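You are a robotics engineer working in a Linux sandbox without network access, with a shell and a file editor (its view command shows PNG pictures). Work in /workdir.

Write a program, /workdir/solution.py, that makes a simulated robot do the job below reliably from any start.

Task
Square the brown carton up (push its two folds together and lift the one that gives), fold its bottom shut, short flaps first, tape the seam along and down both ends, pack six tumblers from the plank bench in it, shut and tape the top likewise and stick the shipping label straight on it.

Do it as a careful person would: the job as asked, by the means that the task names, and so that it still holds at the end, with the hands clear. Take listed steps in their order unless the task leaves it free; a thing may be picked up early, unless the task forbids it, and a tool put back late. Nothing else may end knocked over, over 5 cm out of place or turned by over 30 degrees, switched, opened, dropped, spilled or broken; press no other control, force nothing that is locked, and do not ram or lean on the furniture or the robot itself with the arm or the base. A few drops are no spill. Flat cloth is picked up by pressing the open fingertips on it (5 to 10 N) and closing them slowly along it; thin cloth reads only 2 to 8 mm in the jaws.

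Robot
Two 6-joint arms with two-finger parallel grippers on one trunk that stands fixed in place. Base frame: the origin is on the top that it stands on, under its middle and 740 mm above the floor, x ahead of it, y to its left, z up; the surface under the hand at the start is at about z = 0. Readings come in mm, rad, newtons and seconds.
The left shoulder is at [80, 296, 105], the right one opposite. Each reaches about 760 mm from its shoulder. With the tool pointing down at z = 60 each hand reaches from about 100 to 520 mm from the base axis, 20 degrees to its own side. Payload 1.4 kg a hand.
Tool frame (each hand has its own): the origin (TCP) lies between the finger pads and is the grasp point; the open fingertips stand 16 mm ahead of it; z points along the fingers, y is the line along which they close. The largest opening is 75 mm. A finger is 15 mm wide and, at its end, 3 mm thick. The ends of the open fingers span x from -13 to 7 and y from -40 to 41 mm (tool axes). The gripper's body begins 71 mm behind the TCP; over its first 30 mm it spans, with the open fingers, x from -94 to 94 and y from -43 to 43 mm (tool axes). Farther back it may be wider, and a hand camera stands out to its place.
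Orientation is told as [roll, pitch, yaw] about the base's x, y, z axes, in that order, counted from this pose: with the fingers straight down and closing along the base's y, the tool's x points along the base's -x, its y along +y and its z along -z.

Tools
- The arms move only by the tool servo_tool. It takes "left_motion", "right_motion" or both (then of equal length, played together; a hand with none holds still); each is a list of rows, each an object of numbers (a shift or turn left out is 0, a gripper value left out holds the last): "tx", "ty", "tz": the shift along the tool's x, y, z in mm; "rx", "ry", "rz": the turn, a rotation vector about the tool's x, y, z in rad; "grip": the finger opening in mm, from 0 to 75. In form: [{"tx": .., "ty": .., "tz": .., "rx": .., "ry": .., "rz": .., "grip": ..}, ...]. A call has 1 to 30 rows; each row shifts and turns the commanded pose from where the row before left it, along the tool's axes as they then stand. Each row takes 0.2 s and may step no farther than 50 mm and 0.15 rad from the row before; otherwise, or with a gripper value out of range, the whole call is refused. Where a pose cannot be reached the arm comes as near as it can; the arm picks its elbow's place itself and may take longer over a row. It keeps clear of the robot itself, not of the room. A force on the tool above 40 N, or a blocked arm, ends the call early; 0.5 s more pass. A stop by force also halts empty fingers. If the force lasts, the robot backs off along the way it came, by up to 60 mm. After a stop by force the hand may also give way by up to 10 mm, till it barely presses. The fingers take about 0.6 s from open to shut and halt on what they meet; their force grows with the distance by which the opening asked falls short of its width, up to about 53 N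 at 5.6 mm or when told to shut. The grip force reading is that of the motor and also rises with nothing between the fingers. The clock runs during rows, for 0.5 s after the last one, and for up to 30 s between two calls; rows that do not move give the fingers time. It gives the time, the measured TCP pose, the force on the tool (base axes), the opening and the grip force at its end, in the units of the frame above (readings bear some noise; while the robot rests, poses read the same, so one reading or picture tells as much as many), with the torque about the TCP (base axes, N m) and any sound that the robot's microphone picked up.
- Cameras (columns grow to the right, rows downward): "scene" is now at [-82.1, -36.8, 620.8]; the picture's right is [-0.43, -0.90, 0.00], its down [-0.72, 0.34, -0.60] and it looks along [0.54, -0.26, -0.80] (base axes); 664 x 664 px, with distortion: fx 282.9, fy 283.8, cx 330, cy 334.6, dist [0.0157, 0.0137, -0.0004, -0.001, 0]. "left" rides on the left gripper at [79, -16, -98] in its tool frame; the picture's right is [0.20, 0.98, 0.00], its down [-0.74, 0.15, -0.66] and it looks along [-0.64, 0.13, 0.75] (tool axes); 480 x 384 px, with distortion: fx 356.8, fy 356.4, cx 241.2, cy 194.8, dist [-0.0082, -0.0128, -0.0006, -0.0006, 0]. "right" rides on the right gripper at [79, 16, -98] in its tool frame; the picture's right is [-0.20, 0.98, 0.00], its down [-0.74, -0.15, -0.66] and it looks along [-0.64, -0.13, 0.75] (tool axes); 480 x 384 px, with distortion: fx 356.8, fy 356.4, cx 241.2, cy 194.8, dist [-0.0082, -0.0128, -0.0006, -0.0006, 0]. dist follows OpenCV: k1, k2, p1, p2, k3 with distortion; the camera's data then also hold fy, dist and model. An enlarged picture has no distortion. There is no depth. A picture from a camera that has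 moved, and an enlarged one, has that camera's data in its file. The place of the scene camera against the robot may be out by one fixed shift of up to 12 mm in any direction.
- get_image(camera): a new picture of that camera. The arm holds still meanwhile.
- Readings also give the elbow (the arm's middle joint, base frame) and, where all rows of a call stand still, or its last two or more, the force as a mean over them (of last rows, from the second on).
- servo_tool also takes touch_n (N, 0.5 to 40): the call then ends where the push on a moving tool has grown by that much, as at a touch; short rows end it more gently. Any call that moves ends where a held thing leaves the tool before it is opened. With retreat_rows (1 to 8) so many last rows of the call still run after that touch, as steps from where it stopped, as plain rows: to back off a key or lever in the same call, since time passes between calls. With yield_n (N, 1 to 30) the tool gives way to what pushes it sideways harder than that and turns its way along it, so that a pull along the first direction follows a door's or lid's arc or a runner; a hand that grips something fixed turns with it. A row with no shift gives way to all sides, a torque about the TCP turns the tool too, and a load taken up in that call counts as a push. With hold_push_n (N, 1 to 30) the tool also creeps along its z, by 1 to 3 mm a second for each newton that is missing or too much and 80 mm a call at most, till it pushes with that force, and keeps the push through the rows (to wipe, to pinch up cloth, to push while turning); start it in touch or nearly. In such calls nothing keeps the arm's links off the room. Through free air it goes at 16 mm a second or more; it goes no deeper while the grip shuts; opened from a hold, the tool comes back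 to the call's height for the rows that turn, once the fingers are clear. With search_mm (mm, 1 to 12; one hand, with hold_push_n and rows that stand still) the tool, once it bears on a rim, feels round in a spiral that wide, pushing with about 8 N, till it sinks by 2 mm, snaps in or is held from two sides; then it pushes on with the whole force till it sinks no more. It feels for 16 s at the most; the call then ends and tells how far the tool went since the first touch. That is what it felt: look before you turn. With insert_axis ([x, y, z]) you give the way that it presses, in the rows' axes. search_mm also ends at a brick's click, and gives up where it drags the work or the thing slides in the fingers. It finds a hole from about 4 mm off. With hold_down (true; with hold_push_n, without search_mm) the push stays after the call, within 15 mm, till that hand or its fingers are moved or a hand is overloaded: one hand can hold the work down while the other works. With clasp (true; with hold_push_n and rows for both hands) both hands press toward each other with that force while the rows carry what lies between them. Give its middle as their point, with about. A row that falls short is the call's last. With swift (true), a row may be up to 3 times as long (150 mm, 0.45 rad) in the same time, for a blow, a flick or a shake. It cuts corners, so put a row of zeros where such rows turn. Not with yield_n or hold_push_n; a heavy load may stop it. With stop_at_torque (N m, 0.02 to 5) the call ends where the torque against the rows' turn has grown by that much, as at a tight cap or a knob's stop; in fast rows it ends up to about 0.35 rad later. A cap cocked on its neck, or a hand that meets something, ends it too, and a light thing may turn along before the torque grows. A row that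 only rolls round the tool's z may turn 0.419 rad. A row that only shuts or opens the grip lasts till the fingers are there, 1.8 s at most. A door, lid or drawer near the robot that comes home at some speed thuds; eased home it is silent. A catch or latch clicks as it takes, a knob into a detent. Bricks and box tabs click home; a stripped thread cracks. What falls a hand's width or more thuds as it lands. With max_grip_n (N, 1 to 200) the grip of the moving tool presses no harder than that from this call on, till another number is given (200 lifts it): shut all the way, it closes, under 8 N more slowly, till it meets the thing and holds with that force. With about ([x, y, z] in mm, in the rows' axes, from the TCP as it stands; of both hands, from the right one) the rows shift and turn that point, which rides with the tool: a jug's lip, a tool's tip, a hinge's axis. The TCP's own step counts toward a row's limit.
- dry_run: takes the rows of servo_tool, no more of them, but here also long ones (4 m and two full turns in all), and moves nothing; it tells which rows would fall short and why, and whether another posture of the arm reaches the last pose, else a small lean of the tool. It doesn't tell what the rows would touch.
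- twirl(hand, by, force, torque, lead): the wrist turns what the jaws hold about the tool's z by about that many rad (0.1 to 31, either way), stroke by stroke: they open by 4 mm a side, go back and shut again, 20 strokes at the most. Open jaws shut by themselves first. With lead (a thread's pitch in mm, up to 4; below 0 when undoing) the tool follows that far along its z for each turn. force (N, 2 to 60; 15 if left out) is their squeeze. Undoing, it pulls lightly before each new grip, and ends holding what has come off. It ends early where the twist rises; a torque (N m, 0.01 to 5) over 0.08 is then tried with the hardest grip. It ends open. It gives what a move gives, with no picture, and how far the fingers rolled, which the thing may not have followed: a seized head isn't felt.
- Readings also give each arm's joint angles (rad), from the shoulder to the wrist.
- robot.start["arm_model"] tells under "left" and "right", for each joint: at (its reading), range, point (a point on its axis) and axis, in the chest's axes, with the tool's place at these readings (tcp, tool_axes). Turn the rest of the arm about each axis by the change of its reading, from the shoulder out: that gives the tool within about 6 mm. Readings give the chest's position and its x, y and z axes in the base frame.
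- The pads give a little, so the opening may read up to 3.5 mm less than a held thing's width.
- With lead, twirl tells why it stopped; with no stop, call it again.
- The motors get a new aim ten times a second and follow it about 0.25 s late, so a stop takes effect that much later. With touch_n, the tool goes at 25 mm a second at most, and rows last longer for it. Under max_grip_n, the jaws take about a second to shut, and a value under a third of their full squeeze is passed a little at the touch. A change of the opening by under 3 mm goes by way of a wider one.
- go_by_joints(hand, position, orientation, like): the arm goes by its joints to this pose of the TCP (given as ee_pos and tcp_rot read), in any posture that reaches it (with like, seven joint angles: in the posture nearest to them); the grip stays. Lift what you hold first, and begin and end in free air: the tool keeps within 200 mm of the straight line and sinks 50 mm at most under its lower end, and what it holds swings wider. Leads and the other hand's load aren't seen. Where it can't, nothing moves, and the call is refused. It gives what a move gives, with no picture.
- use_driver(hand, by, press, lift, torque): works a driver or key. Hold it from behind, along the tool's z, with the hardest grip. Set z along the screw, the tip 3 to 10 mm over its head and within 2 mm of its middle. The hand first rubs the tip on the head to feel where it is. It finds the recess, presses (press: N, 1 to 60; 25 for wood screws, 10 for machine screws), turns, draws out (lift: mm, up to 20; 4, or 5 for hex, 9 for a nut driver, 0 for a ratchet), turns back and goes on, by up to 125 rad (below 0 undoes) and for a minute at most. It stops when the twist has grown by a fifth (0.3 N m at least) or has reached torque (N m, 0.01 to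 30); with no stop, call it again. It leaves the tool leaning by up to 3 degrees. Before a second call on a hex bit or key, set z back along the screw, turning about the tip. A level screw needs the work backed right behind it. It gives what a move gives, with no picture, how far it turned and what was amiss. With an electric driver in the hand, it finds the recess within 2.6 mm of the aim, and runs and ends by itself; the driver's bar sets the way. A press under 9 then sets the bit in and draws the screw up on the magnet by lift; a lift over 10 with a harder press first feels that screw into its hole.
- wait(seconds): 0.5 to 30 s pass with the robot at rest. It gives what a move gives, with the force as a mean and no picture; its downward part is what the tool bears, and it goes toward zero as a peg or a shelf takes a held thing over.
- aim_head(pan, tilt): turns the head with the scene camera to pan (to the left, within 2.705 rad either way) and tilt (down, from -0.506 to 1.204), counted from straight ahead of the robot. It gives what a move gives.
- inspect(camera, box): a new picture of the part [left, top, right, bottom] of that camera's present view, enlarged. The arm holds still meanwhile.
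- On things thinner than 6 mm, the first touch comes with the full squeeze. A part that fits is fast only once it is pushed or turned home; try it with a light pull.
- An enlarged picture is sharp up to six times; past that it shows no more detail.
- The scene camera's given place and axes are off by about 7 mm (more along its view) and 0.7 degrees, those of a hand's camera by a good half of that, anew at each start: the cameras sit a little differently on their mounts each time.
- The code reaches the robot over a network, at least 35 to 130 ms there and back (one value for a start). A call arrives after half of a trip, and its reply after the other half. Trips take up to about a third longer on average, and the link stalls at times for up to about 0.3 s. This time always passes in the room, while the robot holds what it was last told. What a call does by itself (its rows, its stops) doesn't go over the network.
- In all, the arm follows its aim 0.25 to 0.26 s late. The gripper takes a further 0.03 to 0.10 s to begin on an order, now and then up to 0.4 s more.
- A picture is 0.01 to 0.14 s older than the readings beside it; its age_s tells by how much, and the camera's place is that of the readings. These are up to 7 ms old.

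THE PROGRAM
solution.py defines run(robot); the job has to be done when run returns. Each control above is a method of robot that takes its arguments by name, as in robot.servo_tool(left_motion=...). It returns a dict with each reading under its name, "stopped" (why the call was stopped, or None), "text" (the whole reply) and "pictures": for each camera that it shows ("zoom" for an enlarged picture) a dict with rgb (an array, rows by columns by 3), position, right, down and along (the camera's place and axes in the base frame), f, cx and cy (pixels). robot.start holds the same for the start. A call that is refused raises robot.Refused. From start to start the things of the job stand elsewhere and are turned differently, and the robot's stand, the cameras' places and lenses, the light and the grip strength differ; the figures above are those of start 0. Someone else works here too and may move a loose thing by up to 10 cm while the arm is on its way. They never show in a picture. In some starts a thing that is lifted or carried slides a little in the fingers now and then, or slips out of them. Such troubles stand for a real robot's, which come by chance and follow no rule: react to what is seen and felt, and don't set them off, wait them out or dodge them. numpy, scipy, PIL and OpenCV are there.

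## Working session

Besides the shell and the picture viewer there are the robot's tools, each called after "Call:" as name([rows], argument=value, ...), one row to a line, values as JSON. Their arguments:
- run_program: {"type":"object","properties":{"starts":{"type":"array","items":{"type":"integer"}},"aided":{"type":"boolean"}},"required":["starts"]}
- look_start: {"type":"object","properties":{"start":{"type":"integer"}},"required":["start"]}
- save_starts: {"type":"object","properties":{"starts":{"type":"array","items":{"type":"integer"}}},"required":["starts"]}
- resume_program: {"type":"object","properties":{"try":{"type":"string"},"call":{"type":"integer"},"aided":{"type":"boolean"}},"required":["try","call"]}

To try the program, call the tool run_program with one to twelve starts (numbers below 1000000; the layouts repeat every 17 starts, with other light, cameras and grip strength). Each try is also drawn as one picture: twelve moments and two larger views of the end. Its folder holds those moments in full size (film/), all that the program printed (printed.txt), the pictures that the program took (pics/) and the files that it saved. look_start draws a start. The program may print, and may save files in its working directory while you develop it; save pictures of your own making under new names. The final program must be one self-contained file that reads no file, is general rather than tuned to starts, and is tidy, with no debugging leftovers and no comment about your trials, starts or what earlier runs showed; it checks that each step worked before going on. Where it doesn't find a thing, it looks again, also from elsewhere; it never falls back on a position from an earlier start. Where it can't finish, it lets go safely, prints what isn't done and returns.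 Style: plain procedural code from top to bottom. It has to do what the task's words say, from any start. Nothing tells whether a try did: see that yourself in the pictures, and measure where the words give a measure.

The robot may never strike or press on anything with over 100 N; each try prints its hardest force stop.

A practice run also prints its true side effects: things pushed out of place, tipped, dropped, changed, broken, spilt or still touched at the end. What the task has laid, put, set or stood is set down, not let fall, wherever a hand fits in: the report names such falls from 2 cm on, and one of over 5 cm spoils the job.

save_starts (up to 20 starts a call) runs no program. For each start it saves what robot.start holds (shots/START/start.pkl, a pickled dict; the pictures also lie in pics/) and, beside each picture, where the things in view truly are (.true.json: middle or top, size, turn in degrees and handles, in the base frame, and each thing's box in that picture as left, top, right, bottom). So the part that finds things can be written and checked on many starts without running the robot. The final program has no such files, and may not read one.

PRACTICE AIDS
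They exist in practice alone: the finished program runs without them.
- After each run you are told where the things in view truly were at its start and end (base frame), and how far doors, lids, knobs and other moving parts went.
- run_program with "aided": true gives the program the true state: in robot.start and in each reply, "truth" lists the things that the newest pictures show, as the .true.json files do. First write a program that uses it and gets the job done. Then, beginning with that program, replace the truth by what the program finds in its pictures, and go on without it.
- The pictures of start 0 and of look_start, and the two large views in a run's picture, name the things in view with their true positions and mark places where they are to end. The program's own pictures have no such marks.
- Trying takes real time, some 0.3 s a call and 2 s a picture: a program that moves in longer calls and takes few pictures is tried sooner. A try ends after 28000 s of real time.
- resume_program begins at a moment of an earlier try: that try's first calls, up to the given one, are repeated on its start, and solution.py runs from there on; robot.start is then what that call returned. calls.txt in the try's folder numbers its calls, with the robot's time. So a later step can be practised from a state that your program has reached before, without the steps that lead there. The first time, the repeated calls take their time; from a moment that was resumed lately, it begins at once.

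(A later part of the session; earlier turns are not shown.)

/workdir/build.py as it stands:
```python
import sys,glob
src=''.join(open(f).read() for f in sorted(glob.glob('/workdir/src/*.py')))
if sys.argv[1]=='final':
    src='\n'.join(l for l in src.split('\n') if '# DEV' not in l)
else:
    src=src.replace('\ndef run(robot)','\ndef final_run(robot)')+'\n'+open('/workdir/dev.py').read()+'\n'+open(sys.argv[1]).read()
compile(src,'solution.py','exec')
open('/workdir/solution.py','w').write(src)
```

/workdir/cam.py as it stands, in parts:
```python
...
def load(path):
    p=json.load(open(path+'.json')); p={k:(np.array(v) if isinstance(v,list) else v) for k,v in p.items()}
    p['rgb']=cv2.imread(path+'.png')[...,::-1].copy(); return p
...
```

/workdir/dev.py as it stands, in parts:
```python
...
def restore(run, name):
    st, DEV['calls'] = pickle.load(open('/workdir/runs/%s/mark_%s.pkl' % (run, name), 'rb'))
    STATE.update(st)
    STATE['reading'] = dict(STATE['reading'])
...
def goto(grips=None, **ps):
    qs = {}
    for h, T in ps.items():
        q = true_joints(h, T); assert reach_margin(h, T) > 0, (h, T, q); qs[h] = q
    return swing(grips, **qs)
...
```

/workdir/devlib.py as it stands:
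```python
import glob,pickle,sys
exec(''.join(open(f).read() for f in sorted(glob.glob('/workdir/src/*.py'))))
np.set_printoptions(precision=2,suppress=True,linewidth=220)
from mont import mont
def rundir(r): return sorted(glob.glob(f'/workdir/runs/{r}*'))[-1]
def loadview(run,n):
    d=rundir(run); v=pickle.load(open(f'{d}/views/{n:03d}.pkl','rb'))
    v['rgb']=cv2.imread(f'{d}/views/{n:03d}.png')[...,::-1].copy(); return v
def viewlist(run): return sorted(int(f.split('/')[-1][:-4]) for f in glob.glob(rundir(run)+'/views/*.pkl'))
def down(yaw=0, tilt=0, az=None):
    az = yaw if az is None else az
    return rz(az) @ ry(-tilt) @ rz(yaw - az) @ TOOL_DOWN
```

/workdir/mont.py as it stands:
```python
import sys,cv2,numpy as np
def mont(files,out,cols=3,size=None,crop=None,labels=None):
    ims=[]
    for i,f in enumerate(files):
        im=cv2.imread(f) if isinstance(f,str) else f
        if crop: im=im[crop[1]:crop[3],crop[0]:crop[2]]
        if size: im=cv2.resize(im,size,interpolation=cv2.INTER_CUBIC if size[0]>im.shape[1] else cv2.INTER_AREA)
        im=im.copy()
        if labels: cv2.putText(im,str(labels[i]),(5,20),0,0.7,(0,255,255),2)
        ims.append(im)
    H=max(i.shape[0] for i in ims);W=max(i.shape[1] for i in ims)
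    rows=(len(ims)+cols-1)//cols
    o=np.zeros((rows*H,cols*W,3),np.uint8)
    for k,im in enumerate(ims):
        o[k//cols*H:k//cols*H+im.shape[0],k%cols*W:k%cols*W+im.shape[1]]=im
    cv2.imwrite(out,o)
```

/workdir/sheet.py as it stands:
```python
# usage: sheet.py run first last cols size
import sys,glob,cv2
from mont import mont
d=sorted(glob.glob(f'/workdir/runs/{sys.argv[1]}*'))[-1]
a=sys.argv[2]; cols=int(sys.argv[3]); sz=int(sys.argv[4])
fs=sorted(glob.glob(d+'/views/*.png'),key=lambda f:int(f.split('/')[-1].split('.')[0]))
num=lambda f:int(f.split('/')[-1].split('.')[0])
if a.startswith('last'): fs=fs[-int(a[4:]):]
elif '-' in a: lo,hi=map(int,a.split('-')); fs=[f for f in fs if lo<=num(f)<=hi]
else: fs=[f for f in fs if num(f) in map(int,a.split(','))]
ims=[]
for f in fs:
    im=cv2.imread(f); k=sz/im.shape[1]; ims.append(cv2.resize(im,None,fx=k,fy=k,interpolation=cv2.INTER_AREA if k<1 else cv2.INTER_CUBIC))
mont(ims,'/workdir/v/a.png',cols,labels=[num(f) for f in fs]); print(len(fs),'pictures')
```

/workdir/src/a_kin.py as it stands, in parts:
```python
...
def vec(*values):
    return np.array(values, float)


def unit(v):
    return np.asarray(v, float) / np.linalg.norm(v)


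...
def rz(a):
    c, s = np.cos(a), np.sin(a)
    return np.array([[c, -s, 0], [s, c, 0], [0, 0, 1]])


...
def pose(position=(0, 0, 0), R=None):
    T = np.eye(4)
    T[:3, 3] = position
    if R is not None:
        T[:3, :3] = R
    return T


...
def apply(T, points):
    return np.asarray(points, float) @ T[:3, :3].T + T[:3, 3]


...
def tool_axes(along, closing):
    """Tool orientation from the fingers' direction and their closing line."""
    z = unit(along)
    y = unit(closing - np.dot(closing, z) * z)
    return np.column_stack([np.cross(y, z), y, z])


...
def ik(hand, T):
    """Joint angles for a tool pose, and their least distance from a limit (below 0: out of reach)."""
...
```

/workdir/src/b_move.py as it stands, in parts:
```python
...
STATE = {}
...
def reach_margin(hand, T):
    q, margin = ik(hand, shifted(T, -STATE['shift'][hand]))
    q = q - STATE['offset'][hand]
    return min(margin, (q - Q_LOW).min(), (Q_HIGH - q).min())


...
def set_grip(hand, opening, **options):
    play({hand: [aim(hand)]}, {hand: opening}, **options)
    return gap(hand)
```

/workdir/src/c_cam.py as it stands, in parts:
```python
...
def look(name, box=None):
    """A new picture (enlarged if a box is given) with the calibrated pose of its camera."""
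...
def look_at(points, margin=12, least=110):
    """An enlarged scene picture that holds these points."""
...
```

```bash
cd /workdir; cat src/a_kin.py src/b_move.py
```

```text
import numpy as np
import cv2
from scipy.optimize import least_squares
from scipy.spatial.transform import Rotation

# ---------------------------------------------------------------- geometry

SIDE = {'left': 1, 'right': -1}
TOOL_DOWN = np.diag([-1.0, 1.0, -1.0])
Q_LOW = np.array([-2.583, -1.536, 0.035, -1.536, 0.035, -2.059])
Q_HIGH = np.array([3.019, 2.059, 3.054, 1.536, 3.107, 2.059])
UPPER_ARM, FOREARM, FOREARM_BEND, WRIST, HAND, CRANK = 264.0, 252.2, 0.2402, 74.0, 166.3, 44.0
X, Y, Z = np.eye(3)


def vec(*values):
    return np.array(values, float)


def unit(v):
    return np.asarray(v, float) / np.linalg.norm(v)


def wrap(angle):
    return (angle + np.pi) % (2 * np.pi) - np.pi


def rx(a):
    c, s = np.cos(a), np.sin(a)
    return np.array([[1, 0, 0], [0, c, -s], [0, s, c]])


def ry(a):
    c, s = np.cos(a), np.sin(a)
    return np.array([[c, 0, s], [0, 1, 0], [-s, 0, c]])


def rz(a):
    c, s = np.cos(a), np.sin(a)
    return np.array([[c, -s, 0], [s, c, 0], [0, 0, 1]])


def turn_matrix(rotvec):
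    return cv2.Rodrigues(np.asarray(rotvec, float))[0]


def turn_vector(R):
    return Rotation.from_matrix(R).as_rotvec()


def pose(position=(0, 0, 0), R=None):
    T = np.eye(4)
    T[:3, 3] = position
    if R is not None:
        T[:3, :3] = R
    return T


def inverse(T):
    return pose(-T[:3, :3].T @ T[:3, 3], T[:3, :3].T)


def apply(T, points):
    return np.asarray(points, float) @ T[:3, :3].T + T[:3, 3]


def shifted(T, by):
    return pose(T[:3, 3] + by, T[:3, :3])


def tool_axes(along, closing):
    """Tool orientation from the fingers' direction and their closing line."""
    z = unit(along)
    y = unit(closing - np.dot(closing, z) * z)
    return np.column_stack([np.cross(y, z), y, z])


def arm_chain(hand, q):
    """Tool pose and the shoulder, elbow and two wrist points for joint angles q."""
    s = -SIDE[hand]
    swing = rz(s * q[0])
    shoulder = vec(60, 300 * SIDE[hand], 105.1) + 20 * swing[:, 0]
    elbow = shoulder + UPPER_ARM * swing @ ry(q[1])[:, 2]
    knuckle = elbow + FOREARM * swing @ ry(q[1] + q[2] - FOREARM_BEND)[:, 2]
    B = swing @ ry(q[1] + q[2] + q[3])
    wrist = knuckle + WRIST * B[:, 2]
    R = B @ rx(s * (q[4] - np.pi / 2)) @ rz(s * q[5])
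    return pose(wrist + R @ [CRANK, 0, HAND], R), np.array([shoulder, elbow, knuckle, wrist])


def fk(hand, q):
    return arm_chain(hand, q)[0]


def ik(hand, T):
    """Joint angles for a tool pose, and their least distance from a limit (below 0: out of reach)."""
    s = -SIDE[hand]
    w = T[:3, 3] - T[:3, :3] @ [CRANK, 0, HAND] - [60, 300 * SIDE[hand], 105.1]
    swing = np.arctan2(w[1], w[0])
    M = rz(-swing) @ T[:3, :3]
    side, pitch = -np.arcsin(np.clip(M[1, 2], -1, 1)), np.arctan2(M[0, 2], M[2, 2])
    N = (ry(pitch) @ rx(side)).T @ M
    u, v = np.hypot(w[0], w[1]) - 20 - WRIST * np.sin(pitch), w[2] - WRIST * np.cos(pitch)
    c = (u * u + v * v - UPPER_ARM ** 2 - FOREARM ** 2) / (2 * UPPER_ARM * FOREARM)
    bend = np.arccos(np.clip(c, -1, 1))
    q2 = np.arctan2(u, v) - np.arctan2(FOREARM * np.sin(bend), UPPER_ARM + FOREARM * np.cos(bend))
    q3 = bend + FOREARM_BEND
    q = vec(s * swing, q2, q3, wrap(pitch - q2 - q3), np.pi / 2 + s * side, s * np.arctan2(N[1, 0], N[0, 0]))
    return q, min((q - Q_LOW).min(), (Q_HIGH - q).min(), 4 * (1 - c))


def gravity_load(hand, q):
    """Rough torque (N m) that the arm's own weight puts on each joint."""
    T, (shoulder, elbow, knuckle, wrist) = arm_chain(hand, q)
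    places = np.array([(shoulder + elbow) / 2, (elbow + knuckle) / 2, (knuckle + wrist) / 2, wrist,
                       wrist + T[:3, :3] @ [5, 0, 80]])
    weights = 9.81e-3 * vec(1.2, 1.0, 0.45, 0.4, 0.7)
    swing = rz(-SIDE[hand] * q[0])
    load = np.zeros(6)
    for joint, first, point in ((1, 0, shoulder), (2, 1, elbow), (3, 2, knuckle)):
        load[joint] = weights[first:] @ ((places[first:] - point) @ swing[:, 0])
    return load


# ---------------------------------------------------------------- moving

STATE = {}


class Trouble(Exception):
    """A step of the job could not be done."""


def begin(robot):
    STATE.update(robot=robot, reading=robot.start, scene_fix=np.eye(4),
                 sag=np.zeros(6),
                 offset={h: np.zeros(6) for h in SIDE}, shift={h: np.zeros(3) for h in SIDE},
                 mount={h: np.eye(4) for h in SIDE})
    STATE['command'] = {h: read_pose(h) for h in SIDE}


def read_joints(hand, reading=None):
    return np.delete((reading or STATE['reading'])[hand + '_joint angles'], 2)


def read_pose(hand, reading=None):
    reading = reading or STATE['reading']
    R = Rotation.from_euler('xyz', reading[hand + '_tcp_rot']).as_matrix() @ TOOL_DOWN
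    return pose(reading[hand + '_ee_pos'], R)


def joint_error(hand, q):
    return STATE['offset'][hand] + STATE['sag'] * gravity_load(hand, q)


def to_true(hand, T):
    """Where the tool truly is when it reads T."""
    q = ik(hand, T)[0]
    return true_pose(hand, q + joint_error(hand, q))


def true_pose(hand, q):
    return shifted(fk(hand, q), STATE['shift'][hand])


def true_joints(hand, T):
    return ik(hand, shifted(T, -STATE['shift'][hand]))[0]


def motor_joints(hand, T):
    q = true_joints(hand, T)
    return q - joint_error(hand, q - joint_error(hand, q))


def where(hand):
    return to_true(hand, read_pose(hand))


def aim(hand):
    return to_true(hand, STATE['command'][hand])


def force(hand):
    return vec(*STATE['reading'][hand + '_force'])


def gap(hand):
    return STATE['reading'][hand + '_finger_gap']


def reach_margin(hand, T):
    q, margin = ik(hand, shifted(T, -STATE['shift'][hand]))
    q = q - STATE['offset'][hand]
    return min(margin, (q - Q_LOW).min(), (Q_HIGH - q).min())


def apart(A, B):
    """Distance (mm) and angle (rad) between two poses."""
    cosine = (np.trace(A[:3, :3].T @ B[:3, :3]) - 1) / 2
    return np.linalg.norm(A[:3, 3] - B[:3, 3]), np.arccos(np.clip(cosine, -1, 1))


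def between(A, B, share):
    turn = turn_vector(A[:3, :3].T @ B[:3, :3])
    return pose(A[:3, 3] + share * (B[:3, 3] - A[:3, 3]), A[:3, :3] @ turn_matrix(share * turn))


def play(paths, grips=None, **options):
    """Runs the hands through equally long lists of true poses, a row each. Gives the reason of a stop."""
    count = len(next(iter(paths.values())))
    for first in range(0, count, 30):
        motions = {}
        for hand, path in paths.items():
            rows = []
            for T in path[first:first + 30]:
                goal = fk(hand, motor_joints(hand, T))
                step = inverse(STATE['command'][hand]) @ goal
                row = dict(zip(('tx', 'ty', 'tz', 'rx', 'ry', 'rz'),
                               map(float, [*step[:3, 3], *turn_vector(step[:3, :3])])))
                if grips and hand in grips:
                    row['grip'] = float(grips[hand])
                rows.append(row)
                STATE['command'][hand] = goal
            motions[hand + '_motion'] = rows
        reading = STATE['reading'] = STATE['robot'].servo_tool(**motions, **options)
        stop = reading['stopped'] or ('out of reach' if 'out of reach' in reading['text'] else None)
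        if stop:
            print('   STOP', [l for l in reading['text'].split('\n') if 'stopped' in l or 'out of reach' in l])  # DEV
            for hand in paths:
                STATE['command'][hand] = read_pose(hand)
            return stop
    return None


def move(step=30.0, turn=0.11, grips=None, options=None, **goals):
    """Straight lines through true poses; lists for two hands are passed point by point together."""
    goals = {h: g if isinstance(g, list) else [g] for h, g in goals.items()}
    last = {h: aim(h) for h in goals}
    paths = {h: [] for h in goals}
    for k in range(max(map(len, goals.values()))):
        ends = {h: g[min(k, len(g) - 1)] for h, g in goals.items()}
        spans = np.array([apart(last[h], ends[h]) for h in goals])
        count = max(1, int(np.ceil((spans / [step, turn]).max() - 1e-6)))
        for h in goals:
            paths[h] += [between(last[h], ends[h], (i + 1) / count) for i in range(count)]
        last = ends
    for h, path in paths.items():
        if min(reach_margin(h, T) for T in path) < 0:
            raise Trouble('the %s hand cannot reach along its way' % h)
    return play(paths, grips, **(options or {}))


def joint_path(hand, waypoints, step=42.0):
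    path = []
    for qa, qb in zip(waypoints, waypoints[1:]):
        probes = [true_pose(hand, qa + (qb - qa) * k / 8) for k in range(9)]
        spans = np.array([apart(A, B) for A, B in zip(probes, probes[1:])])
        count = max(1, int(np.ceil(8 * (spans / [step, step / 320]).max())))
        path += [true_pose(hand, qa + (qb - qa) * (k + 1) / count) for k in range(count)]
    return path


def swing(grips=None, **goals):
    """Moves by the joints to true joint angles."""
    paths = {h: joint_path(h, [true_joints(h, aim(h)), np.asarray(q, float)]) for h, q in goals.items()}
    count = max(map(len, paths.values()))
    return play({h: p + p[-1:] * (count - len(p)) for h, p in paths.items()}, grips)


def set_grip(hand, opening, **options):
    play({hand: [aim(hand)]}, {hand: opening}, **options)
    return gap(hand)
```

```bash
cd /workdir; cat src/c_cam.py src/d_cal.py; ls runs; cat e.py
```

```text
# ---------------------------------------------------------------- cameras

def camera_from(picture):
    """A picture with its camera's pose as told by the robot."""
    return {'rgb': picture['rgb'], 'dist': np.array(picture.get('dist', np.zeros(5)), float),
            'K': np.array([[picture['f'], 0, picture['cx']], [0, picture.get('fy', picture['f']), picture['cy']], [0, 0, 1]]),
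            'T': pose(picture['position'], Rotation.from_matrix(
                np.column_stack([picture['right'], picture['down'], picture['along']])).as_matrix())}


def look(name, box=None):
    """A new picture (enlarged if a box is given) with the calibrated pose of its camera."""
    if box is None:
        reading = STATE['robot'].get_image(camera=name)
    else:
        reading = STATE['robot'].inspect(camera=name, box=[float(b) for b in box])
    view = camera_from(reading['pictures'][name if box is None else 'zoom'])
    if name == 'scene':
        view['T'] = view['T'] @ STATE['scene_fix']
    else:
        view['in_tool'] = inverse(read_pose(name)) @ view['T'] @ STATE['mount'][name]
        view['T'] = where(name) @ view['in_tool']
    STATE['truth'] = reading.get('truth')  # DEV
    DEV_VIEW(name, view)  # DEV
    return view


def project(view, points):
    c = apply(inverse(view['T']), points)
    x, y = c[..., 0] / np.maximum(c[..., 2], 1e-3), c[..., 1] / np.maximum(c[..., 2], 1e-3)
    k1, k2, p1, p2, k3 = view['dist']
    if view['dist'].any():
        x, y = np.clip(x, -3, 3), np.clip(y, -3, 3)
        r2 = np.minimum(x * x + y * y, 3.5)
        g = 1 + r2 * (k1 + r2 * (k2 + r2 * k3))
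        x, y = x * g + 2 * p1 * x * y + p2 * (r2 + 2 * x * x), y * g + p1 * (r2 + 2 * y * y) + 2 * p2 * x * y
    K = view['K']
    return np.stack([K[0, 0] * x + K[0, 2], K[1, 1] * y + K[1, 2]], -1)


def camera_rays(view, pixels):
    flat = cv2.undistortPoints(np.asarray(pixels, float).reshape(-1, 1, 2), view['K'], view['dist']).reshape(-1, 2)
    return np.column_stack([flat, np.ones(len(flat))])


def hit_level(T, rays, z=0.0):
    d = rays @ T[:3, :3].T
    return T[:3, 3] + d * ((z - T[2, 3]) / np.minimum(d[:, 2], -1e-6))[:, None]


def on_level(view, pixels, z=0.0):
    return hit_level(view['T'], camera_rays(view, pixels), z)


def sample(view, points, image=None):
    """The picture's values at points in space, and whether they lie in it."""
    image = view['rgb'] if image is None else image
    uv = project(view, points).astype(np.float32)
    inside = (uv >= 0).all(-1) & (uv[..., 0] <= image.shape[1] - 1) & (uv[..., 1] <= image.shape[0] - 1)
    return cv2.remap(image, uv[..., 0], uv[..., 1], cv2.INTER_LINEAR, borderMode=cv2.BORDER_REPLICATE), inside


def level_grid(x0, x1, y0, y1, cell, z=0.0):
    """Points of a level plane, laid out as seen from above with x up and y to the left."""
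    xs, ys = np.meshgrid(np.arange(x1, x0, -cell), np.arange(y1, y0, -cell), indexing='ij')
    return np.stack([xs, ys, np.full(xs.shape, float(z))], -1)


def look_at(points, margin=12, least=110):
    """An enlarged scene picture that holds these points."""
    whole = STATE['overview']
    uv = project(whole, points).reshape(-1, 2)
    size = whole['rgb'].shape[0]
    side = min(size, max(least, np.ptp(uv, axis=0).max() + 2 * margin))
    corner = np.clip((uv.min(0) + uv.max(0) - side) / 2, 0, size - side)
    return look('scene', [*corner, *(corner + side)])


def bench_features(view, grid):
    """Features of the bench's grain: their places on the bench and their descriptors."""
    image, inside = sample(view, grid)
    grey = np.log(cv2.cvtColor(image, cv2.COLOR_RGB2GRAY).astype(np.float32) + 10)
    grey = cv2.GaussianBlur(grey, (0, 0), 1.2) - cv2.GaussianBlur(grey, (0, 0), 15)
    soft = cv2.GaussianBlur(image, (0, 0), 3).astype(np.float32)
    brown = soft[..., 0] > 1.3 * soft[..., 2] + 5
    mask = cv2.erode((inside & brown).astype(np.uint8), np.ones((13, 13), np.uint8))
    keys, descriptors = cv2.SIFT_create(contrastThreshold=0.02).detectAndCompute(
        np.clip(128 + 500 * grey, 0, 255).astype(np.uint8), mask)
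    if descriptors is None:
        return np.zeros((0, 3)), np.zeros((0, 128), np.float32)
    at = np.array([k.pt for k in keys])
    return grid[0, 0] + at[:, 1:] * (grid[1, 0] - grid[0, 0]) + at[:, :1] * (grid[0, 1] - grid[0, 0]), descriptors


def match_features(a, b, within):
    """Pairs of bench points from two feature sets that agree on one plane."""
    if min(len(a[0]), len(b[0])) < 10:
        return None
    near = np.zeros((len(a[0]), len(b[0])), np.uint8)
    for i, place in enumerate(a[0]):
        near[i] = np.abs(b[0][:, :2] - place[:2]).max(1) < within
    pairs = np.array([(m[0].queryIdx, m[0].trainIdx) for m in cv2.BFMatcher().knnMatch(a[1], b[1], 2, near)
                      if m and m[0].distance < (0.75 * m[1].distance if len(m) == 2 else 260)])
    if len(pairs) < 20:
        return None
    pa, pb = a[0][pairs[:, 0]], b[0][pairs[:, 1]]
    good = cv2.findHomography(pa[:, :2], pb[:, :2], cv2.RANSAC, 2.0)[1].ravel() > 0
    return (pa[good], pb[good]) if good.sum() >= 20 else None


# ---------------------------------------------------------------- calibration

HOME = vec(0.0, 0.44, 1.3, 1.42, 1.57, 0.0)
PARKED = vec(0.15, -0.55, 1.2, 1.1, 1.57, 0.0)
HEAD = (-0.25, 1.0)
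BENCH_TILES = [(60, 300, -330, -10), (60, 300, -10, 310), (300, 580, -330, -10), (300, 580, -10, 310)]
CALIBRATION_POSES = [(0.87, -0.13, 1.78, 1.4, 1.6, -1.68), (1.03, -0.46, 1.81, 1.09, 2.15, -1.8),
                     (1.05, -0.31, 2.24, 0.61, 2.28, -1.49), (1.49, 0.29, 1.46, 1.38, 2.34, -1.82),
                     (1.2, -0.1, 1.8, 1.2, 2.0, -0.7), (0.9, -0.2, 1.9, 1.35, 1.5, 0.2),
                     (0.78, 0.47, 1.44, 1.4, 0.82, 1.14), (1.0, 0.16, 1.28, 1.34, 1.66, 1.82),
                     (0.5, -0.46, 2.17, 0.5, 0.81, 1.83), (0.39, -0.01, 1.91, 1.26, 0.99, 1.79)]


def calibrated_poses(x, scene_T, hand_views):
    """The cameras' poses for a guess x of all errors, each in units of its usual size."""
    fix = {'scene_fix': pose(9 * x[:3], turn_matrix(0.01 * x[3:6])), 'offset': {}, 'shift': {}, 'mount': {},
           'sag': 0.003 * np.r_[0, 0.4 + 0.6 * x[6], 1.5 + x[7], 1.5 + 2 * x[8], 0, 0]}
    for hand, own in (('left', x[9:24]), ('right', x[24:39])):
        fix['offset'][hand] = own[:6] * [0.02, 0.02, 0.025, 0.06, 0.04, 0.04]
        fix['mount'][hand] = pose(3 * own[6:9], turn_matrix(0.006 * own[9:12]))
        fix['shift'][hand] = 6 * own[12:] + (fk(hand, HOME) - fk(hand, HOME + fix['offset'][hand]))[:3, 3]
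    poses = []
    for view in hand_views:
        hand = view['hand']
        tool = fk(hand, view['q'] + fix['offset'][hand] + fix['sag'] * view['load'])
        poses.append(shifted(tool, fix['shift'][hand]) @ view['in_tool'] @ fix['mount'][hand])
    return fix, scene_T @ fix['scene_fix'], poses


def calibration_errors(x, scene_T, hand_views):
    _, scene, poses = calibrated_poses(x, scene_T, hand_views)
    errors = []
    for view, T in zip(hand_views, poses):
        seen = apply(inverse(T), hit_level(scene, view['scene_rays']))
        errors.append((seen[:, :2] / seen[:, 2:] - view['rays'][:, :2] / view['rays'][:, 2:]).ravel() * 350)
    return np.concatenate(errors)


def solve_calibration(tiles, hand_views):
    scene_T, x = tiles[0]['T'], np.zeros(39)
    grid = level_grid(40, 580, -350, 330, 1.0)
    for within, scales in ((110, (10, 2)), (6, (1.5,))):
        _, scene, poses = calibrated_poses(x, scene_T, hand_views)
        places, descriptors = [], []
        for tile, (x0, x1, y0, y1) in zip(tiles, BENCH_TILES):
            found = bench_features(tile | {'T': scene}, level_grid(x0 - 15, x1 + 15, y0 - 15, y1 + 15, 1.0))
            own = ((found[0][:, :2] >= [x0, y0]) & (found[0][:, :2] < [x1, y1])).all(1)
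            places.append(found[0][own])
            descriptors.append(found[1][own])
        bench = np.vstack(places), np.vstack(descriptors)
        useful = []
        for view, T in zip(hand_views, poses):
            pairs = match_features(bench_features(view | {'T': T}, grid), bench, within)
            if pairs is not None:
                some = np.linspace(0, len(pairs[0]) - 1, min(50, len(pairs[0]))).astype(int)
                useful.append(view | {'rays': apply(inverse(T), pairs[0][some]),
                                      'scene_rays': apply(inverse(scene), pairs[1][some])})
        if min(sum(v['hand'] == hand for v in useful) for hand in SIDE) < 5:
            raise Trouble('the hand cameras do not make out the bench')
        for scale in scales:
            def cost(x):
                e = calibration_errors(x, scene_T, useful)
                return np.r_[np.sign(e) * scale * np.sqrt(np.log1p((e / scale) ** 2)) / 3, x]
            x = least_squares(cost, x, max_nfev=12).x
        spread = np.median(np.abs(calibration_errors(x, scene_T, useful)))
        print('calibration', len(useful), spread, x.round(1))  # DEV
    if spread > 2:
        raise Trouble('the cameras do not agree with the arms')
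    return calibrated_poses(x, scene_T, hand_views)[0]


def calibrate():
    """Finds the joints' offsets and the cameras' true places from the bench's grain, seen by all cameras."""
    swing(left=PARKED, right=PARKED)
    STATE['robot'].aim_head(pan=HEAD[0], tilt=HEAD[1])
    overview = STATE['overview'] = look('scene')
    tiles = [look_at(level_grid(x0 - 15, x1 + 15, y0 - 15, y1 + 15, 10)) for x0, x1, y0, y1 in BENCH_TILES]
    hand_views = []
    for hand in SIDE:
        for goal in CALIBRATION_POSES:
            swing(**{hand: goal})
            q = ik(hand, read_pose(hand))[0]
            hand_views.append(look(hand) | {'hand': hand, 'q': q, 'load': gravity_load(hand, q)})
        swing(**{hand: PARKED})
    STATE.update(solve_calibration(tiles, hand_views))
    overview['T'] = overview['T'] @ STATE['scene_fix']
002_start1
003_start9
004_start9
005_start0
005_start12
005_start13
005_start2
005_start6
005_start7
006_start12
006_start13
007_start13
008_start2
009_start2
def relocate(h,a,b):
    az=lambda p: np.arctan2(p[1]-300*SIDE[h],p[0]-60)
    goto({h:75},**{h:pose([a[0],a[1],125],down(az(a)))})
    move(**{h:pose([a[0],a[1],48],down(az(a)))},step=20)
    g=set_grip(h,0,max_grip_n=15)
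    move(**{h:[pose([a[0],a[1],125],down(az(a))),pose([b[0],b[1],125],down(az(b))),pose([b[0],b[1],70],down(az(b)))]})
    move(**{h:pose([b[0],b[1],46],down(az(b)))},step=8); show(h,g)
    set_grip(h,66)
    move(**{h:pose([b[0],b[1],125],down(az(b)))})
def experiment():
    restore('008_start2','cal2')
    for a,b in zip([(309,208),(212,179),(337,95),(184,84),(269,6),(186,9)],[(380,440),(300,440),(220,440),(380,360),(300,360),(380,280)]):
        relocate('left',a,b)
    swing(left=PARKED)
    look('scene'); print([t['centre'] for t in truth('tumbler')])
    mark('cleared')
    goto(right=pose([190,-190,100],down(0.07)))
    move(right=pose([190,-190,10],down(0.07)),step=15); show('right')
    move(right=pose([170,20,10],down(0.0)),step=15); show('right')
    move(right=pose([170,20,100],down(0.0)))
    swing(right=PARKED)
    look('scene'); angles()
    look_at([[50,200,0],[300,-250,0],[50,-250,0],[300,200,0]]); angles()
    mark('dragged')
```

```bash
cd /workdir; sed -i "/print('.' \* 1900)/d" dev.py; ls runs/009_start2 runs/009_start2/views; python3 sheet.py 009 last2 2 900; cat shots/2/pics/*scene*.true.json | head -c 6000
```

```text
runs/009_start2:
calls.txt
film
film.png
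mark_cleared.pkl
mark_dragged.pkl
pics
printed.txt
solution.py
views

runs/009_start2/views:
093.pkl
093.png
099.pkl
099.png
100.pkl
100.png
2 pictures
{"time_s": 0.0, "things": [{"name": "tumbler", "centre": [269.0, 6.0, 29.0], "size": [49.0, 47.0, 58.0], "yaw": -106.0, "tilt": 0, "foot_top_z": [0.0, 58.0], "box": [310, 305, 331, 332]}, {"name": "brown carton inside", "top": [144.0, -153.0, 74.0], "size": [188.0, 128.0], "yaw": -86.0}, {"name": "tumbler", "centre": [337.0, 95.0, 29.0], "size": [49.0, 47.0, 58.0], "yaw": -98.0, "tilt": 0, "foot_top_z": [0.0, 58.0], "box": [275, 284, 295, 311]}, {"name": "tumbler", "centre": [184.0, 84.0, 29.0], "size": [49.0, 47.0, 58.0], "yaw": -82.0, "tilt": 0, "foot_top_z": [0.0, 58.0], "box": [275, 337, 298, 365]}, {"name": "tumbler", "centre": [309.0, 208.0, 29.0], "size": [49.0, 47.0, 58.0], "yaw": -109.0, "tilt": 0, "foot_top_z": [0.0, 58.0], "box": [227, 294, 252, 321]}, {"name": "tumbler", "centre": [212.0, 179.0, 29.0], "size": [49.0, 47.0, 58.0], "yaw": -66.0, "tilt": 0, "foot_top_z": [0.0, 58.0], "box": [234, 327, 260, 355]}, {"name": "tumbler", "centre": [186.0, 9.0, 29.0], "size": [49.0, 47.0, 58.0], "yaw": -96.0, "tilt": 0, "foot_top_z": [0.0, 58.0], "box": [308, 335, 331, 363]}, {"name": "shipping label", "centre": [384.0, -43.0, 75.0], "size": [76.0, 100.0, 0.0], "yaw": -92.0, "tilt": 0, "foot_top_z": [74.0, 76.0], "box": [323, 257, 354, 288]}, {"name": "brown carton back top flap", "centre": [275.0, -283.0, 11.0], "handles": [[302.0, -281.0, 11.0]], "moves": "turns", "axis": [-0.08, 1.0, 0.0], "pivot": [240.0, -286.0, 11.0], "now": 0.0, "shut_open": [90.0, 0.0], "box": [392, 304, 473, 334]}, {"name": "carton leaflet", "centre": [591.0, -367.0, 133.0], "size": [420.0, 193.0, 265.0], "yaw": -81.0, "tilt": 0, "foot_top_z":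 [0.0, 265.0], "box": [365, 115, 553, 267]}, {"name": "brown carton back wall", "centre": [194.0, -289.0, 11.0], "moves": "turns", "axis": [-1.0, -0.08, 0.0], "pivot": [202.0, -389.0, 9.0], "now": 178.0, "shut_open": [90.0, 0.0], "box": [397, 327, 477, 369]}, {"name": "brown carton front top flap", "centre": [264.0, -143.0, 2.0], "handles": [[291.0, -141.0, 2.0]], "moves": "turns", "axis": [0.08, -1.0, 0.0], "pivot": [229.0, -146.0, 2.0], "now": 0.0, "shut_open": [90.0, 0.0], "box": [339, 312, 398, 340]}, {"name": "brown carton left top flap", "centre": [258.0, -114.0, 8.0], "handles": [[285.0, -111.0, 8.0]], "moves": "turns", "axis": [-0.08, 1.0, -0.03], "pivot": [222.0, -116.0, 8.0], "now": 0.0, "shut_open": [90.0, 0.0], "box": [339, 312, 396, 342]}, {"name": "label feeder", "centre": [417.0, -45.0, 38.0], "size": [120.0, 118.0, 75.0], "yaw": -92.0, "tilt": 0, "foot_top_z": [0.0, 75.0], "box": [315, 246, 362, 295]}, {"name": "red tape gun", "centre": [173.0, -487.0, 29.0], "size": [307.0, 125.0, 58.0], "yaw": 15.0, "tilt": 0, "foot_top_z": [0.0, 58.0], "handles": [[87.0, -527.0, 29.0]], "box": [514, 319, 597, 415]}, {"name": "brown carton left wall", "centre": [181.0, -120.0, 8.0], "moves": "turns", "axis": [-1.0, -0.08, 0.0], "pivot": [186.0, -189.0, 9.0], "now": 2.0, "shut_open": [90.0, 0.0], "box": [342, 335, 405, 375]}]}
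```

View /workdir/v/a.png

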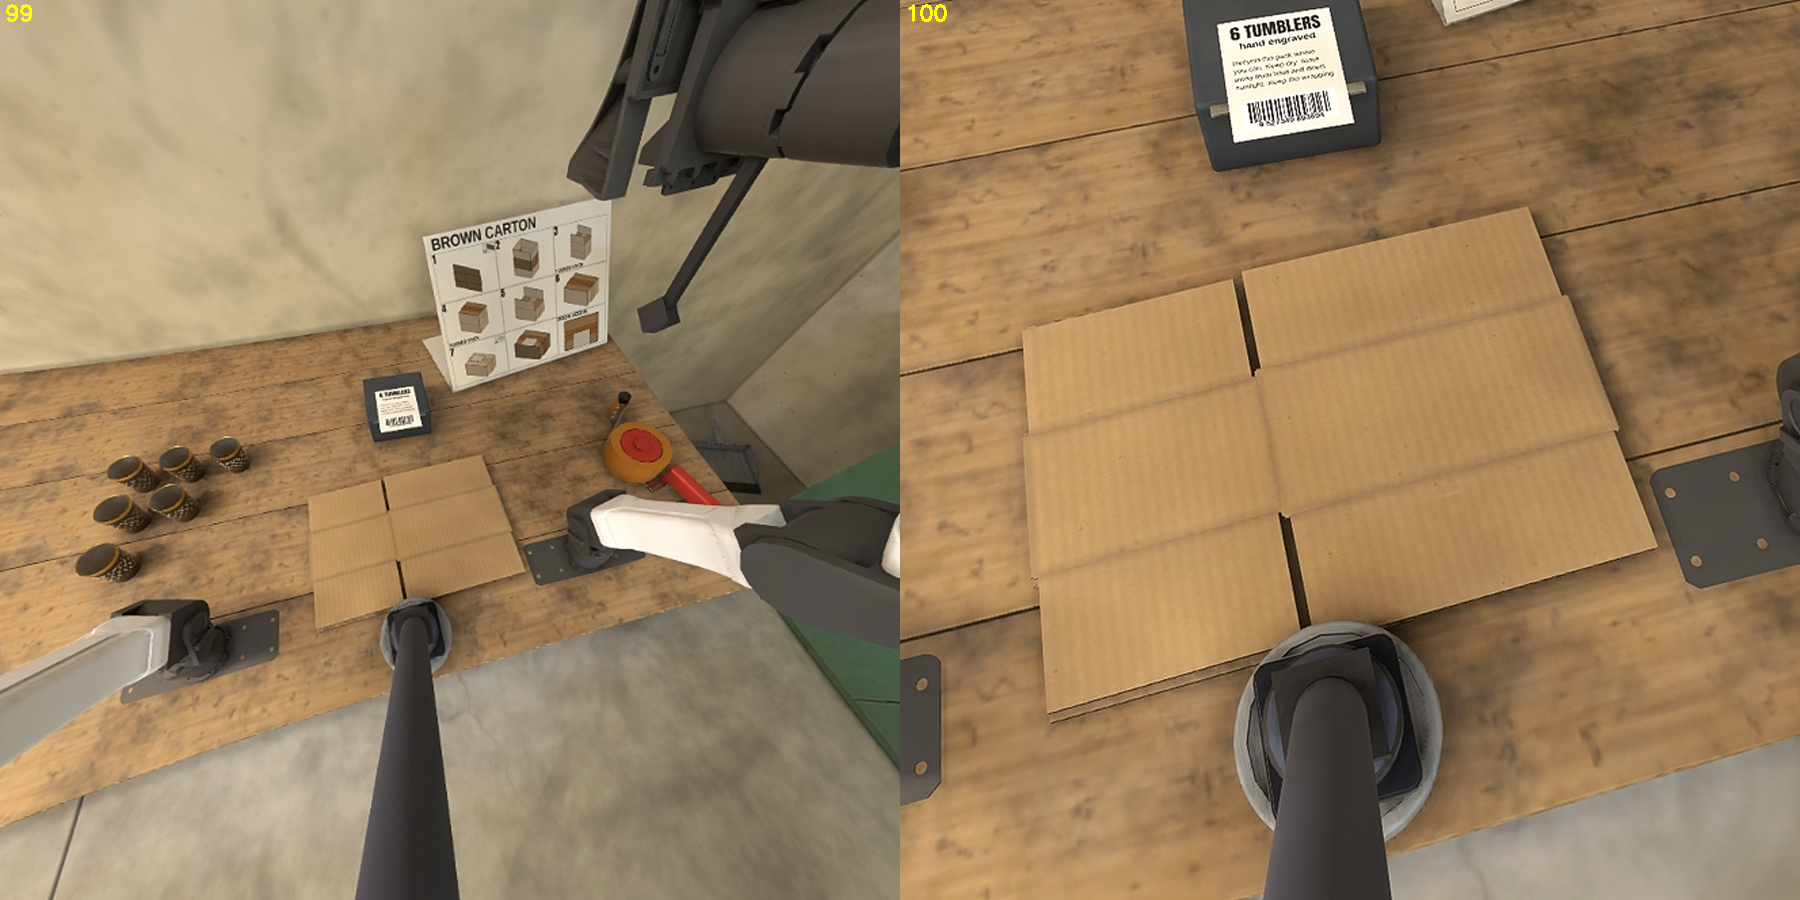

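```bash
cd /workdir; cat > t.py <<'E'
import json,glob
for s in range(17):
    th={}
    for f in glob.glob(f'shots/{s}/pics/*.true.json'):
        for t in json.load(open(f))['things']:
            th.setdefault(t['name'],[])
            if t not in th[t['name']]: th[t['name']].append(t)
    g=lambda n:(th[n][0].get('centre') or th[n][0].get('top'),th[n][0].get('yaw')) if n in th else None
    f=lambda x:None if x is None else ([int(v) for v in x[0][:2]],int(x[1]))
    print(s,'feed',f(g('label feeder')),'leaf',f(g('carton leaflet')),'gun',f(g('red tape gun')),'cart',f(g('brown carton inside')),sorted({tuple(int(v) for v in t['centre'][:2]) for t in th.get('tumbler',[])}), [k for k in th if 'carton' not in k and k not in('tumbler','label feeder','red tape gun','shipping label')])
E
python3 t.py
```

```text
0 feed ([436, -109], -40) leaf None gun None cart ([215, -459], -48) [(171, -127), (250, -197), (272, -50), (315, -142), (351, -256), (475, -276)] []
1 feed ([462, 52], -114) leaf ([606, -262], -86) gun ([258, -422], 5) cart ([70, -47], -88) [(124, 98), (195, 112), (228, 220), (308, 283), (309, 158), (353, -70)] []
2 feed ([417, -45], -92) leaf ([591, -367], -81) gun ([173, -487], 15) cart ([144, -153], -86) [(184, 84), (186, 9), (212, 179), (269, 6), (309, 208), (337, 95)] []
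3 feed ([421, -173], -45) leaf None gun None cart None [(111, -76), (168, -18), (226, -190), (283, -133), (346, -245), (414, -317)] []
4 feed ([492, -243], -45) leaf None gun None cart None [(182, -146), (239, -204), (239, -89), (296, -146), (354, -204), (400, -301)] []
5 feed ([492, -243], -45) leaf None gun None cart None [(182, -146), (239, -204), (239, -89), (296, -261), (354, -204), (515, -372)] []
6 feed ([394, -89], -65) leaf None gun None cart None [(19, -126), (183, -140), (261, -50), (266, -179), (318, 9), (354, -227)] []
7 feed None leaf None gun None cart ([334, -538], -52) [(252, -217), (310, -274), (310, -160), (367, -217), (424, -274), (494, -409)] []
8 feed ([492, -243], -45) leaf None gun None cart None [(182, -146), (239, -204), (239, -89), (296, -261), (296, -146), (354, -204)] []
9 feed ([344, 26], -81) leaf ([588, -196], -88) gun ([194, -430], 0) cart ([94, -78], -91) [(189, 83), (199, 161), (208, 301), (278, 168), (343, -130), (369, 267)] []
10 feed ([330, -163], -84) leaf ([616, -335], -90) gun ([219, -500], -8) cart ([109, -148], -82) [(152, 91), (163, 197), (193, 18), (275, 144), (302, -44), (333, 63)] []
11 feed ([492, -243], -45) leaf None gun None cart None [(182, -146), (239, -204), (239, -89), (296, -261), (296, -146), (354, -204)] []
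12 feed None leaf None gun None cart ([299, -513], -26) [(236, -200), (297, -277), (309, -126), (376, -321), (398, -177), (450, -280)] []
13 feed ([492, -243], -45) leaf ([802, -287], -45) gun None cart None [(182, -146), (239, -204), (239, -89), (296, -261), (296, -146), (354, -204)] []
14 feed ([492, -243], -45) leaf None gun None cart None [(182, -146), (239, -204), (239, -89), (296, -261), (296, -146), (354, -204)] []
15 feed ([492, -243], -45) leaf None gun None cart None [(182, -146), (239, -204), (239, -89), (296, -261), (296, -146), (354, -204)] []
16 feed ([492, -243], -45) leaf None gun None cart None [(182, -146), (239, -204), (239, -89), (296, -261), (296, -146), (354, -204)] []
```

```bash
cd /workdir; cat > t.py <<'E'
from devlib import *
def d(az,t): return vec(np.sin(t)*np.cos(az),np.sin(t)*np.sin(az),-np.cos(t))
def table(h,tip):
    print(h,tip)
    for t in (0.3,0.6,0.9,1.2,1.5):
        s=''
        for az in range(-180,180,15):
            a=d(np.radians(az),t)
            best=max(ik(h,pose(vec(*tip)-16*a,tool_axes(a,np.cross(a,Z))@rz(r)))[1] for r in np.arange(0,6.28,0.39))
            s+=' %4d'%az if best>0.05 else '    .'
        print(t,s)
table('left',(185,155,3)); table('right',(185,-195,3)); table('right',(185,-50,140)); table('right',(185,0,130))
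E
python3 t.py
```

```text
left (185, 155, 3)
0.3  -180 -165 -150 -135 -120 -105  -90  -75  -60  -45  -30  -15    0   15   30   45   60   75   90  105  120  135  150  165
0.6  -180 -165 -150 -135 -120 -105  -90  -75  -60  -45  -30  -15    0   15   30   45   60   75   90  105  120  135  150  165
0.9  -180 -165 -150 -135 -120 -105  -90  -75    .    .  -30  -15    0   15   30   45   60   75   90    .    .    .    .    .
1.2     .    . -150 -135 -120 -105  -90  -75    .    .    .  -15    0   15   30   45   60    .    .    .    .    .    .    .
1.5     .    .    . -135 -120 -105  -90  -75    .    .  -30  -15    0   15   30    .    .    .    .    .    .    .    .    .
right (185, -195, 3)
0.3  -180 -165 -150 -135 -120 -105  -90  -75  -60  -45  -30  -15    0   15   30   45   60   75   90  105  120  135  150  165
0.6  -180 -165 -150 -135 -120 -105  -90  -75  -60  -45  -30  -15    0   15   30   45   60   75   90  105  120  135  150  165
0.9  -180 -165    .    . -120 -105  -90  -75  -60  -45  -30  -15    0   15   30    .   60   75   90  105  120  135  150  165
1.2     .    .    .    .    .    .    .  -75  -60  -45  -30  -15    0   15    .    .   60   75   90  105  120  135  150    .
1.5     .    .    .    .    .    .    .    .    .  -45  -30  -15    0   15   30   45   60   75   90  105  120    .    .    .
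right (185, -50, 140)
0.3     .    .    .    .    .    .    .    .    .    .  -30  -15    0   15   30   45   60   75   90  105  120  135  150    .
0.6     .    .    .    .    .    .    .    .    .    .    .  -15    0   15   30   45   60   75   90  105  120  135    .    .
0.9     .    .    .    .    .    .    .    .    .    .    .  -15    0   15   30   45   60   75   90  105  120  135    .    .
1.2     .    .    .    .    .    .    .    .    .    .    .    .    0   15   30   45   60   75   90  105  120    .    .    .
1.5     .    .    .    .    .    .    .    .    .    .    .    .    .    .   30   45    .   75   90  105    .    .    .    .
right (185, 0, 130)
0.3     .    .    .    .    .    .    .    .    .    .  -30  -15    0   15   30   45   60   75   90  105  120  135  150  165
0.6     .    .    .    .    .    .    .    .    .    .    .  -15    0   15   30   45   60   75   90  105  120  135  150    .
0.9     .    .    .    .    .    .    .    .    .    .    .    .    0   15   30   45   60   75   90  105  120  135    .    .
1.2     .    .    .    .    .    .    .    .    .    .    .    .    0   15   30   45   60   75   90  105  120  135    .    .
1.5     .    .    .    .    .    .    .    .    .    .    .    .    .   15   30   45   60   75   90  105  120    .    .    .
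```

View /workdir/runs/009_start2/film.png

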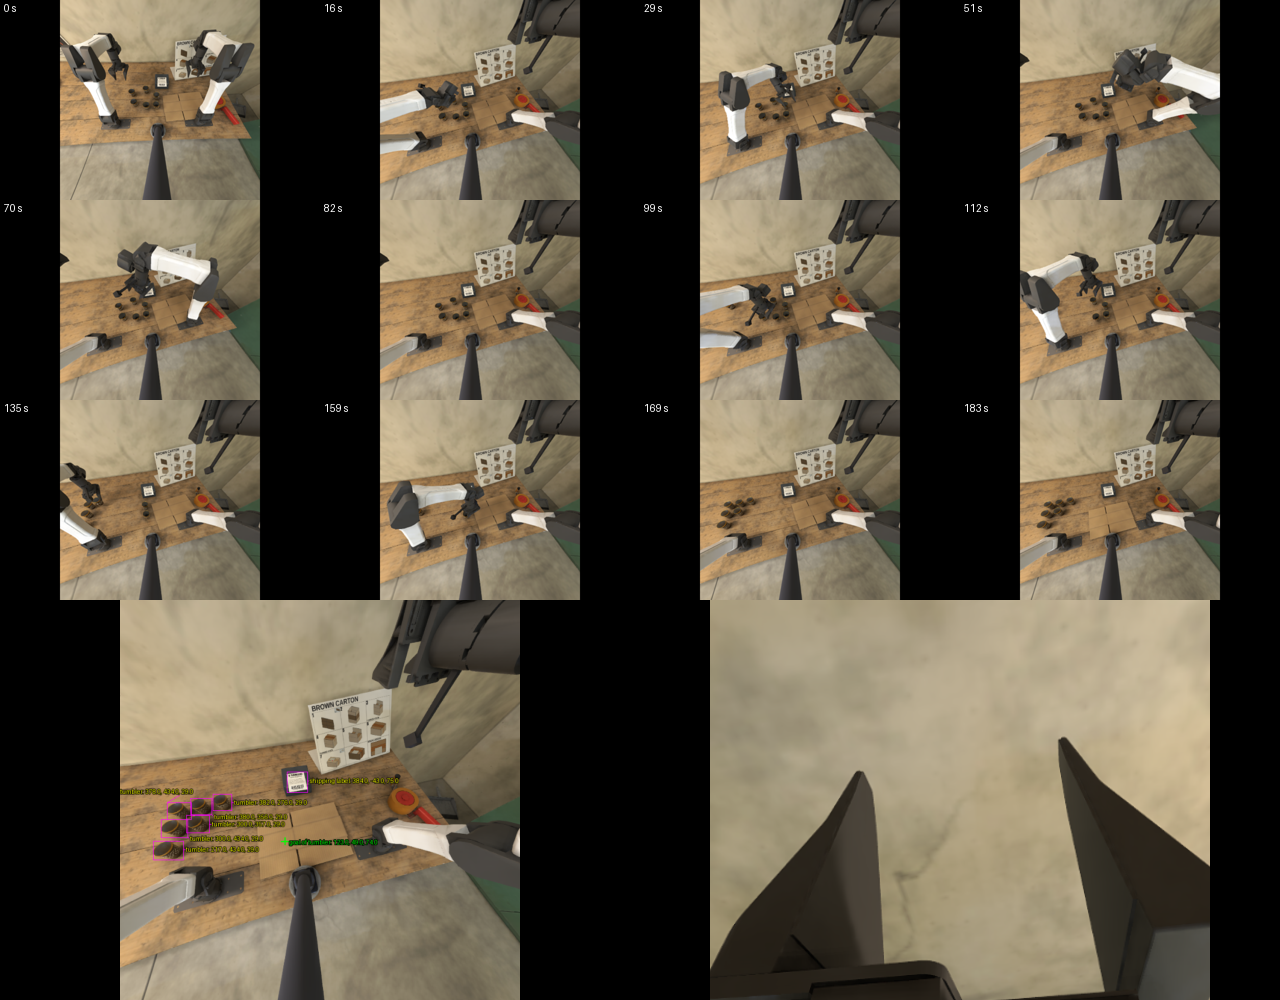

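```bash
cd /workdir; cat >> dev.py <<'E'
def dirn(az,t): return vec(np.sin(t)*np.cos(az),np.sin(t)*np.sin(az),-np.cos(t))
def tipped(tip,R): return pose(np.asarray(tip,float)-R@[3,0,16],R)
E
cat > e.py <<'E'
def experiment():
    restore('009_start2','dragged')
    cam=STATE['overview']['T'][:3,3]
    p=vec(200,20,330); v=unit(p-cam)
    a=unit(np.cross(v,X)); a=a if a[1]>0 else -a
    for R in (tool_axes(a,v),tool_axes(a,-v),tool_axes(a,np.cross(a,v)),tool_axes(a,-np.cross(a,v))):
        T=pose(p,R)
        print(reach_margin('right',T))
        if reach_margin('right',T)>0:
            for g in (0,75):
                goto({'right':g},right=T); set_grip('right',g)
                look_at(apply(T,[[110,90,30],[-110,-90,30],[110,-90,-200],[-110,90,-200]]))
                look('right')
E
python3 build.py e.py
```

```text
(no output)
```

Call:
resume_program(try="009_start2", call=100, aided=true)

```text
start 2: the program ran to its end; ended at 196 s after 16 calls; force stops 0; side effects: none; picture: runs/010_start2/film.png
truly, at the start (base frame, mm): tumbler middle [269.0, 6.0, 29.0], turned -106.0 degrees; brown carton inside top [144.0, -153.0, 74.0], turned -86.0 degrees; tumbler middle [337.0, 95.0, 29.0], turned -98.0 degrees; tumbler middle [184.0, 84.0, 29.0], turned -82.0 degrees; tumbler middle [309.0, 208.0, 29.0], turned -109.0 degrees; tumbler middle [212.0, 179.0, 29.0], turned -66.0 degrees; tumbler middle [186.0, 9.0, 29.0], turned -96.0 degrees; shipping label middle [384.0, -43.0, 75.0], turned -92.0 degrees; brown carton back top flap middle [275.0, -283.0, 11.0], turned to 0.0 degrees (shut 90.0, open 0.0); carton leaflet middle [591.0, -367.0, 133.0], turned -81.0 degrees; brown carton back wall middle [194.0, -289.0, 11.0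], turned to 178.0 degrees (shut 90.0, open 0.0); brown carton front top flap middle [264.0, -143.0, 2.0], turned to 0.0 degrees (shut 90.0, open 0.0); brown carton left top flap middle [258.0, -114.0, 8.0], turned to 0.0 degrees (shut 90.0, open 0.0); label feeder middle [417.0, -45.0, 38.0], turned -92.0 degrees; red tape gun middle [173.0, -487.0, 29.0], turned 15.0 degrees; brown carton left wall middle [181.0, -120.0, 8.0], turned to 2.0 degrees (shut 90.0, open 0.0)
truly, at the end (base frame, mm): tumbler middle [378.0, 433.0, 29.0], turned -65.0 degrees; brown carton inside top [122.0, 49.0, 74.0], turned -89.0 degrees; tumbler middle [301.0, 434.0, 29.0], turned 2.0 degrees; tumbler middle [217.0, 434.0, 29.0], turned -21.0 degrees; tumbler middle [379.0, 356.0, 29.0], turned -12.0 degrees; tumbler middle [300.0, 357.0, 29.0], turned -37.0 degrees; tumbler middle [381.0, 277.0, 29.0], turned -33.0 degrees; shipping label middle [384.0, -43.0, 75.0], turned -92.0 degrees; brown carton left top flap middle [239.0, 82.0, 8.0], turned to 0.0 degrees (shut 90.0, open 0.0); brown carton left wall middle [161.0, 80.0, 8.0], turned to 2.0 degrees (shut 90.0, open 0.0); brown carton front top flap middle [243.0, 52.0, 2.0], turned to 0.1 degrees (shut 90.0, open 0.0); brown carton back wall middle [165.0, -90.0, 11.0], turned to 178.0 degrees (shut 90.0, open 0.0); brown carton back top flap middle [246.0, -88.0, 11.0], turned to 0.0 degrees (shut 90.0, open 0.0); brown carton left bottom flap middle [84.0, 78.0, 8.0], turned to 0.0 degrees (shut 90.0, open 0.0); brown carton front bottom flap middle [81.0, 48.0, 2.0], turned to 0.1 degrees (shut 90.0, open 0.0); brown carton back bottom flap middle [84.0, -92.0, 11.0], turned to 0.0 degrees (shut 90.0, open 0.0)
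truly, parts that move: brown carton back top flap turns from 90 (shut) to 0 (open) degrees: 0 at the start, 0 to 0 on the way, 0 at the end; brown carton back wall turns from 90 (shut) to 0 (open) degrees: 178 at the start, 178 to 178 on the way, 178 at the end; brown carton front top flap turns from 90 (shut) to 0 (open) degrees: 0 at the start, 0 to 0.1 on the way, 0.1 at the end; brown carton left top flap turns from 90 (shut) to 0 (open) degrees: 0 at the start, 0 to 0 on the way, 0 at the end; brown carton left wall turns from 90 (shut) to 0 (open) degrees: 2 at the start, 2 to 2 on the way, 2 at the end; brown carton left bottom flap turns from 90 (shut) to 0 (open) degrees: 0 at the start, 0 to 0 on the way, 0 at the end; brown carton front bottom flap turns from 90 (shut) to 0 (open) degrees: 0 at the start, 0 to 0.1 on the way, 0.1 at the end; brown carton back bottom flap turns from 90 (shut) to 0 (open) degrees: 0 at the start, 0 to 0 on the way, 0 at the end
-0.18285281865121306
0.6639879478218927
0.6163231446811848
-0.4881381649452776
calls 116 real 86
```

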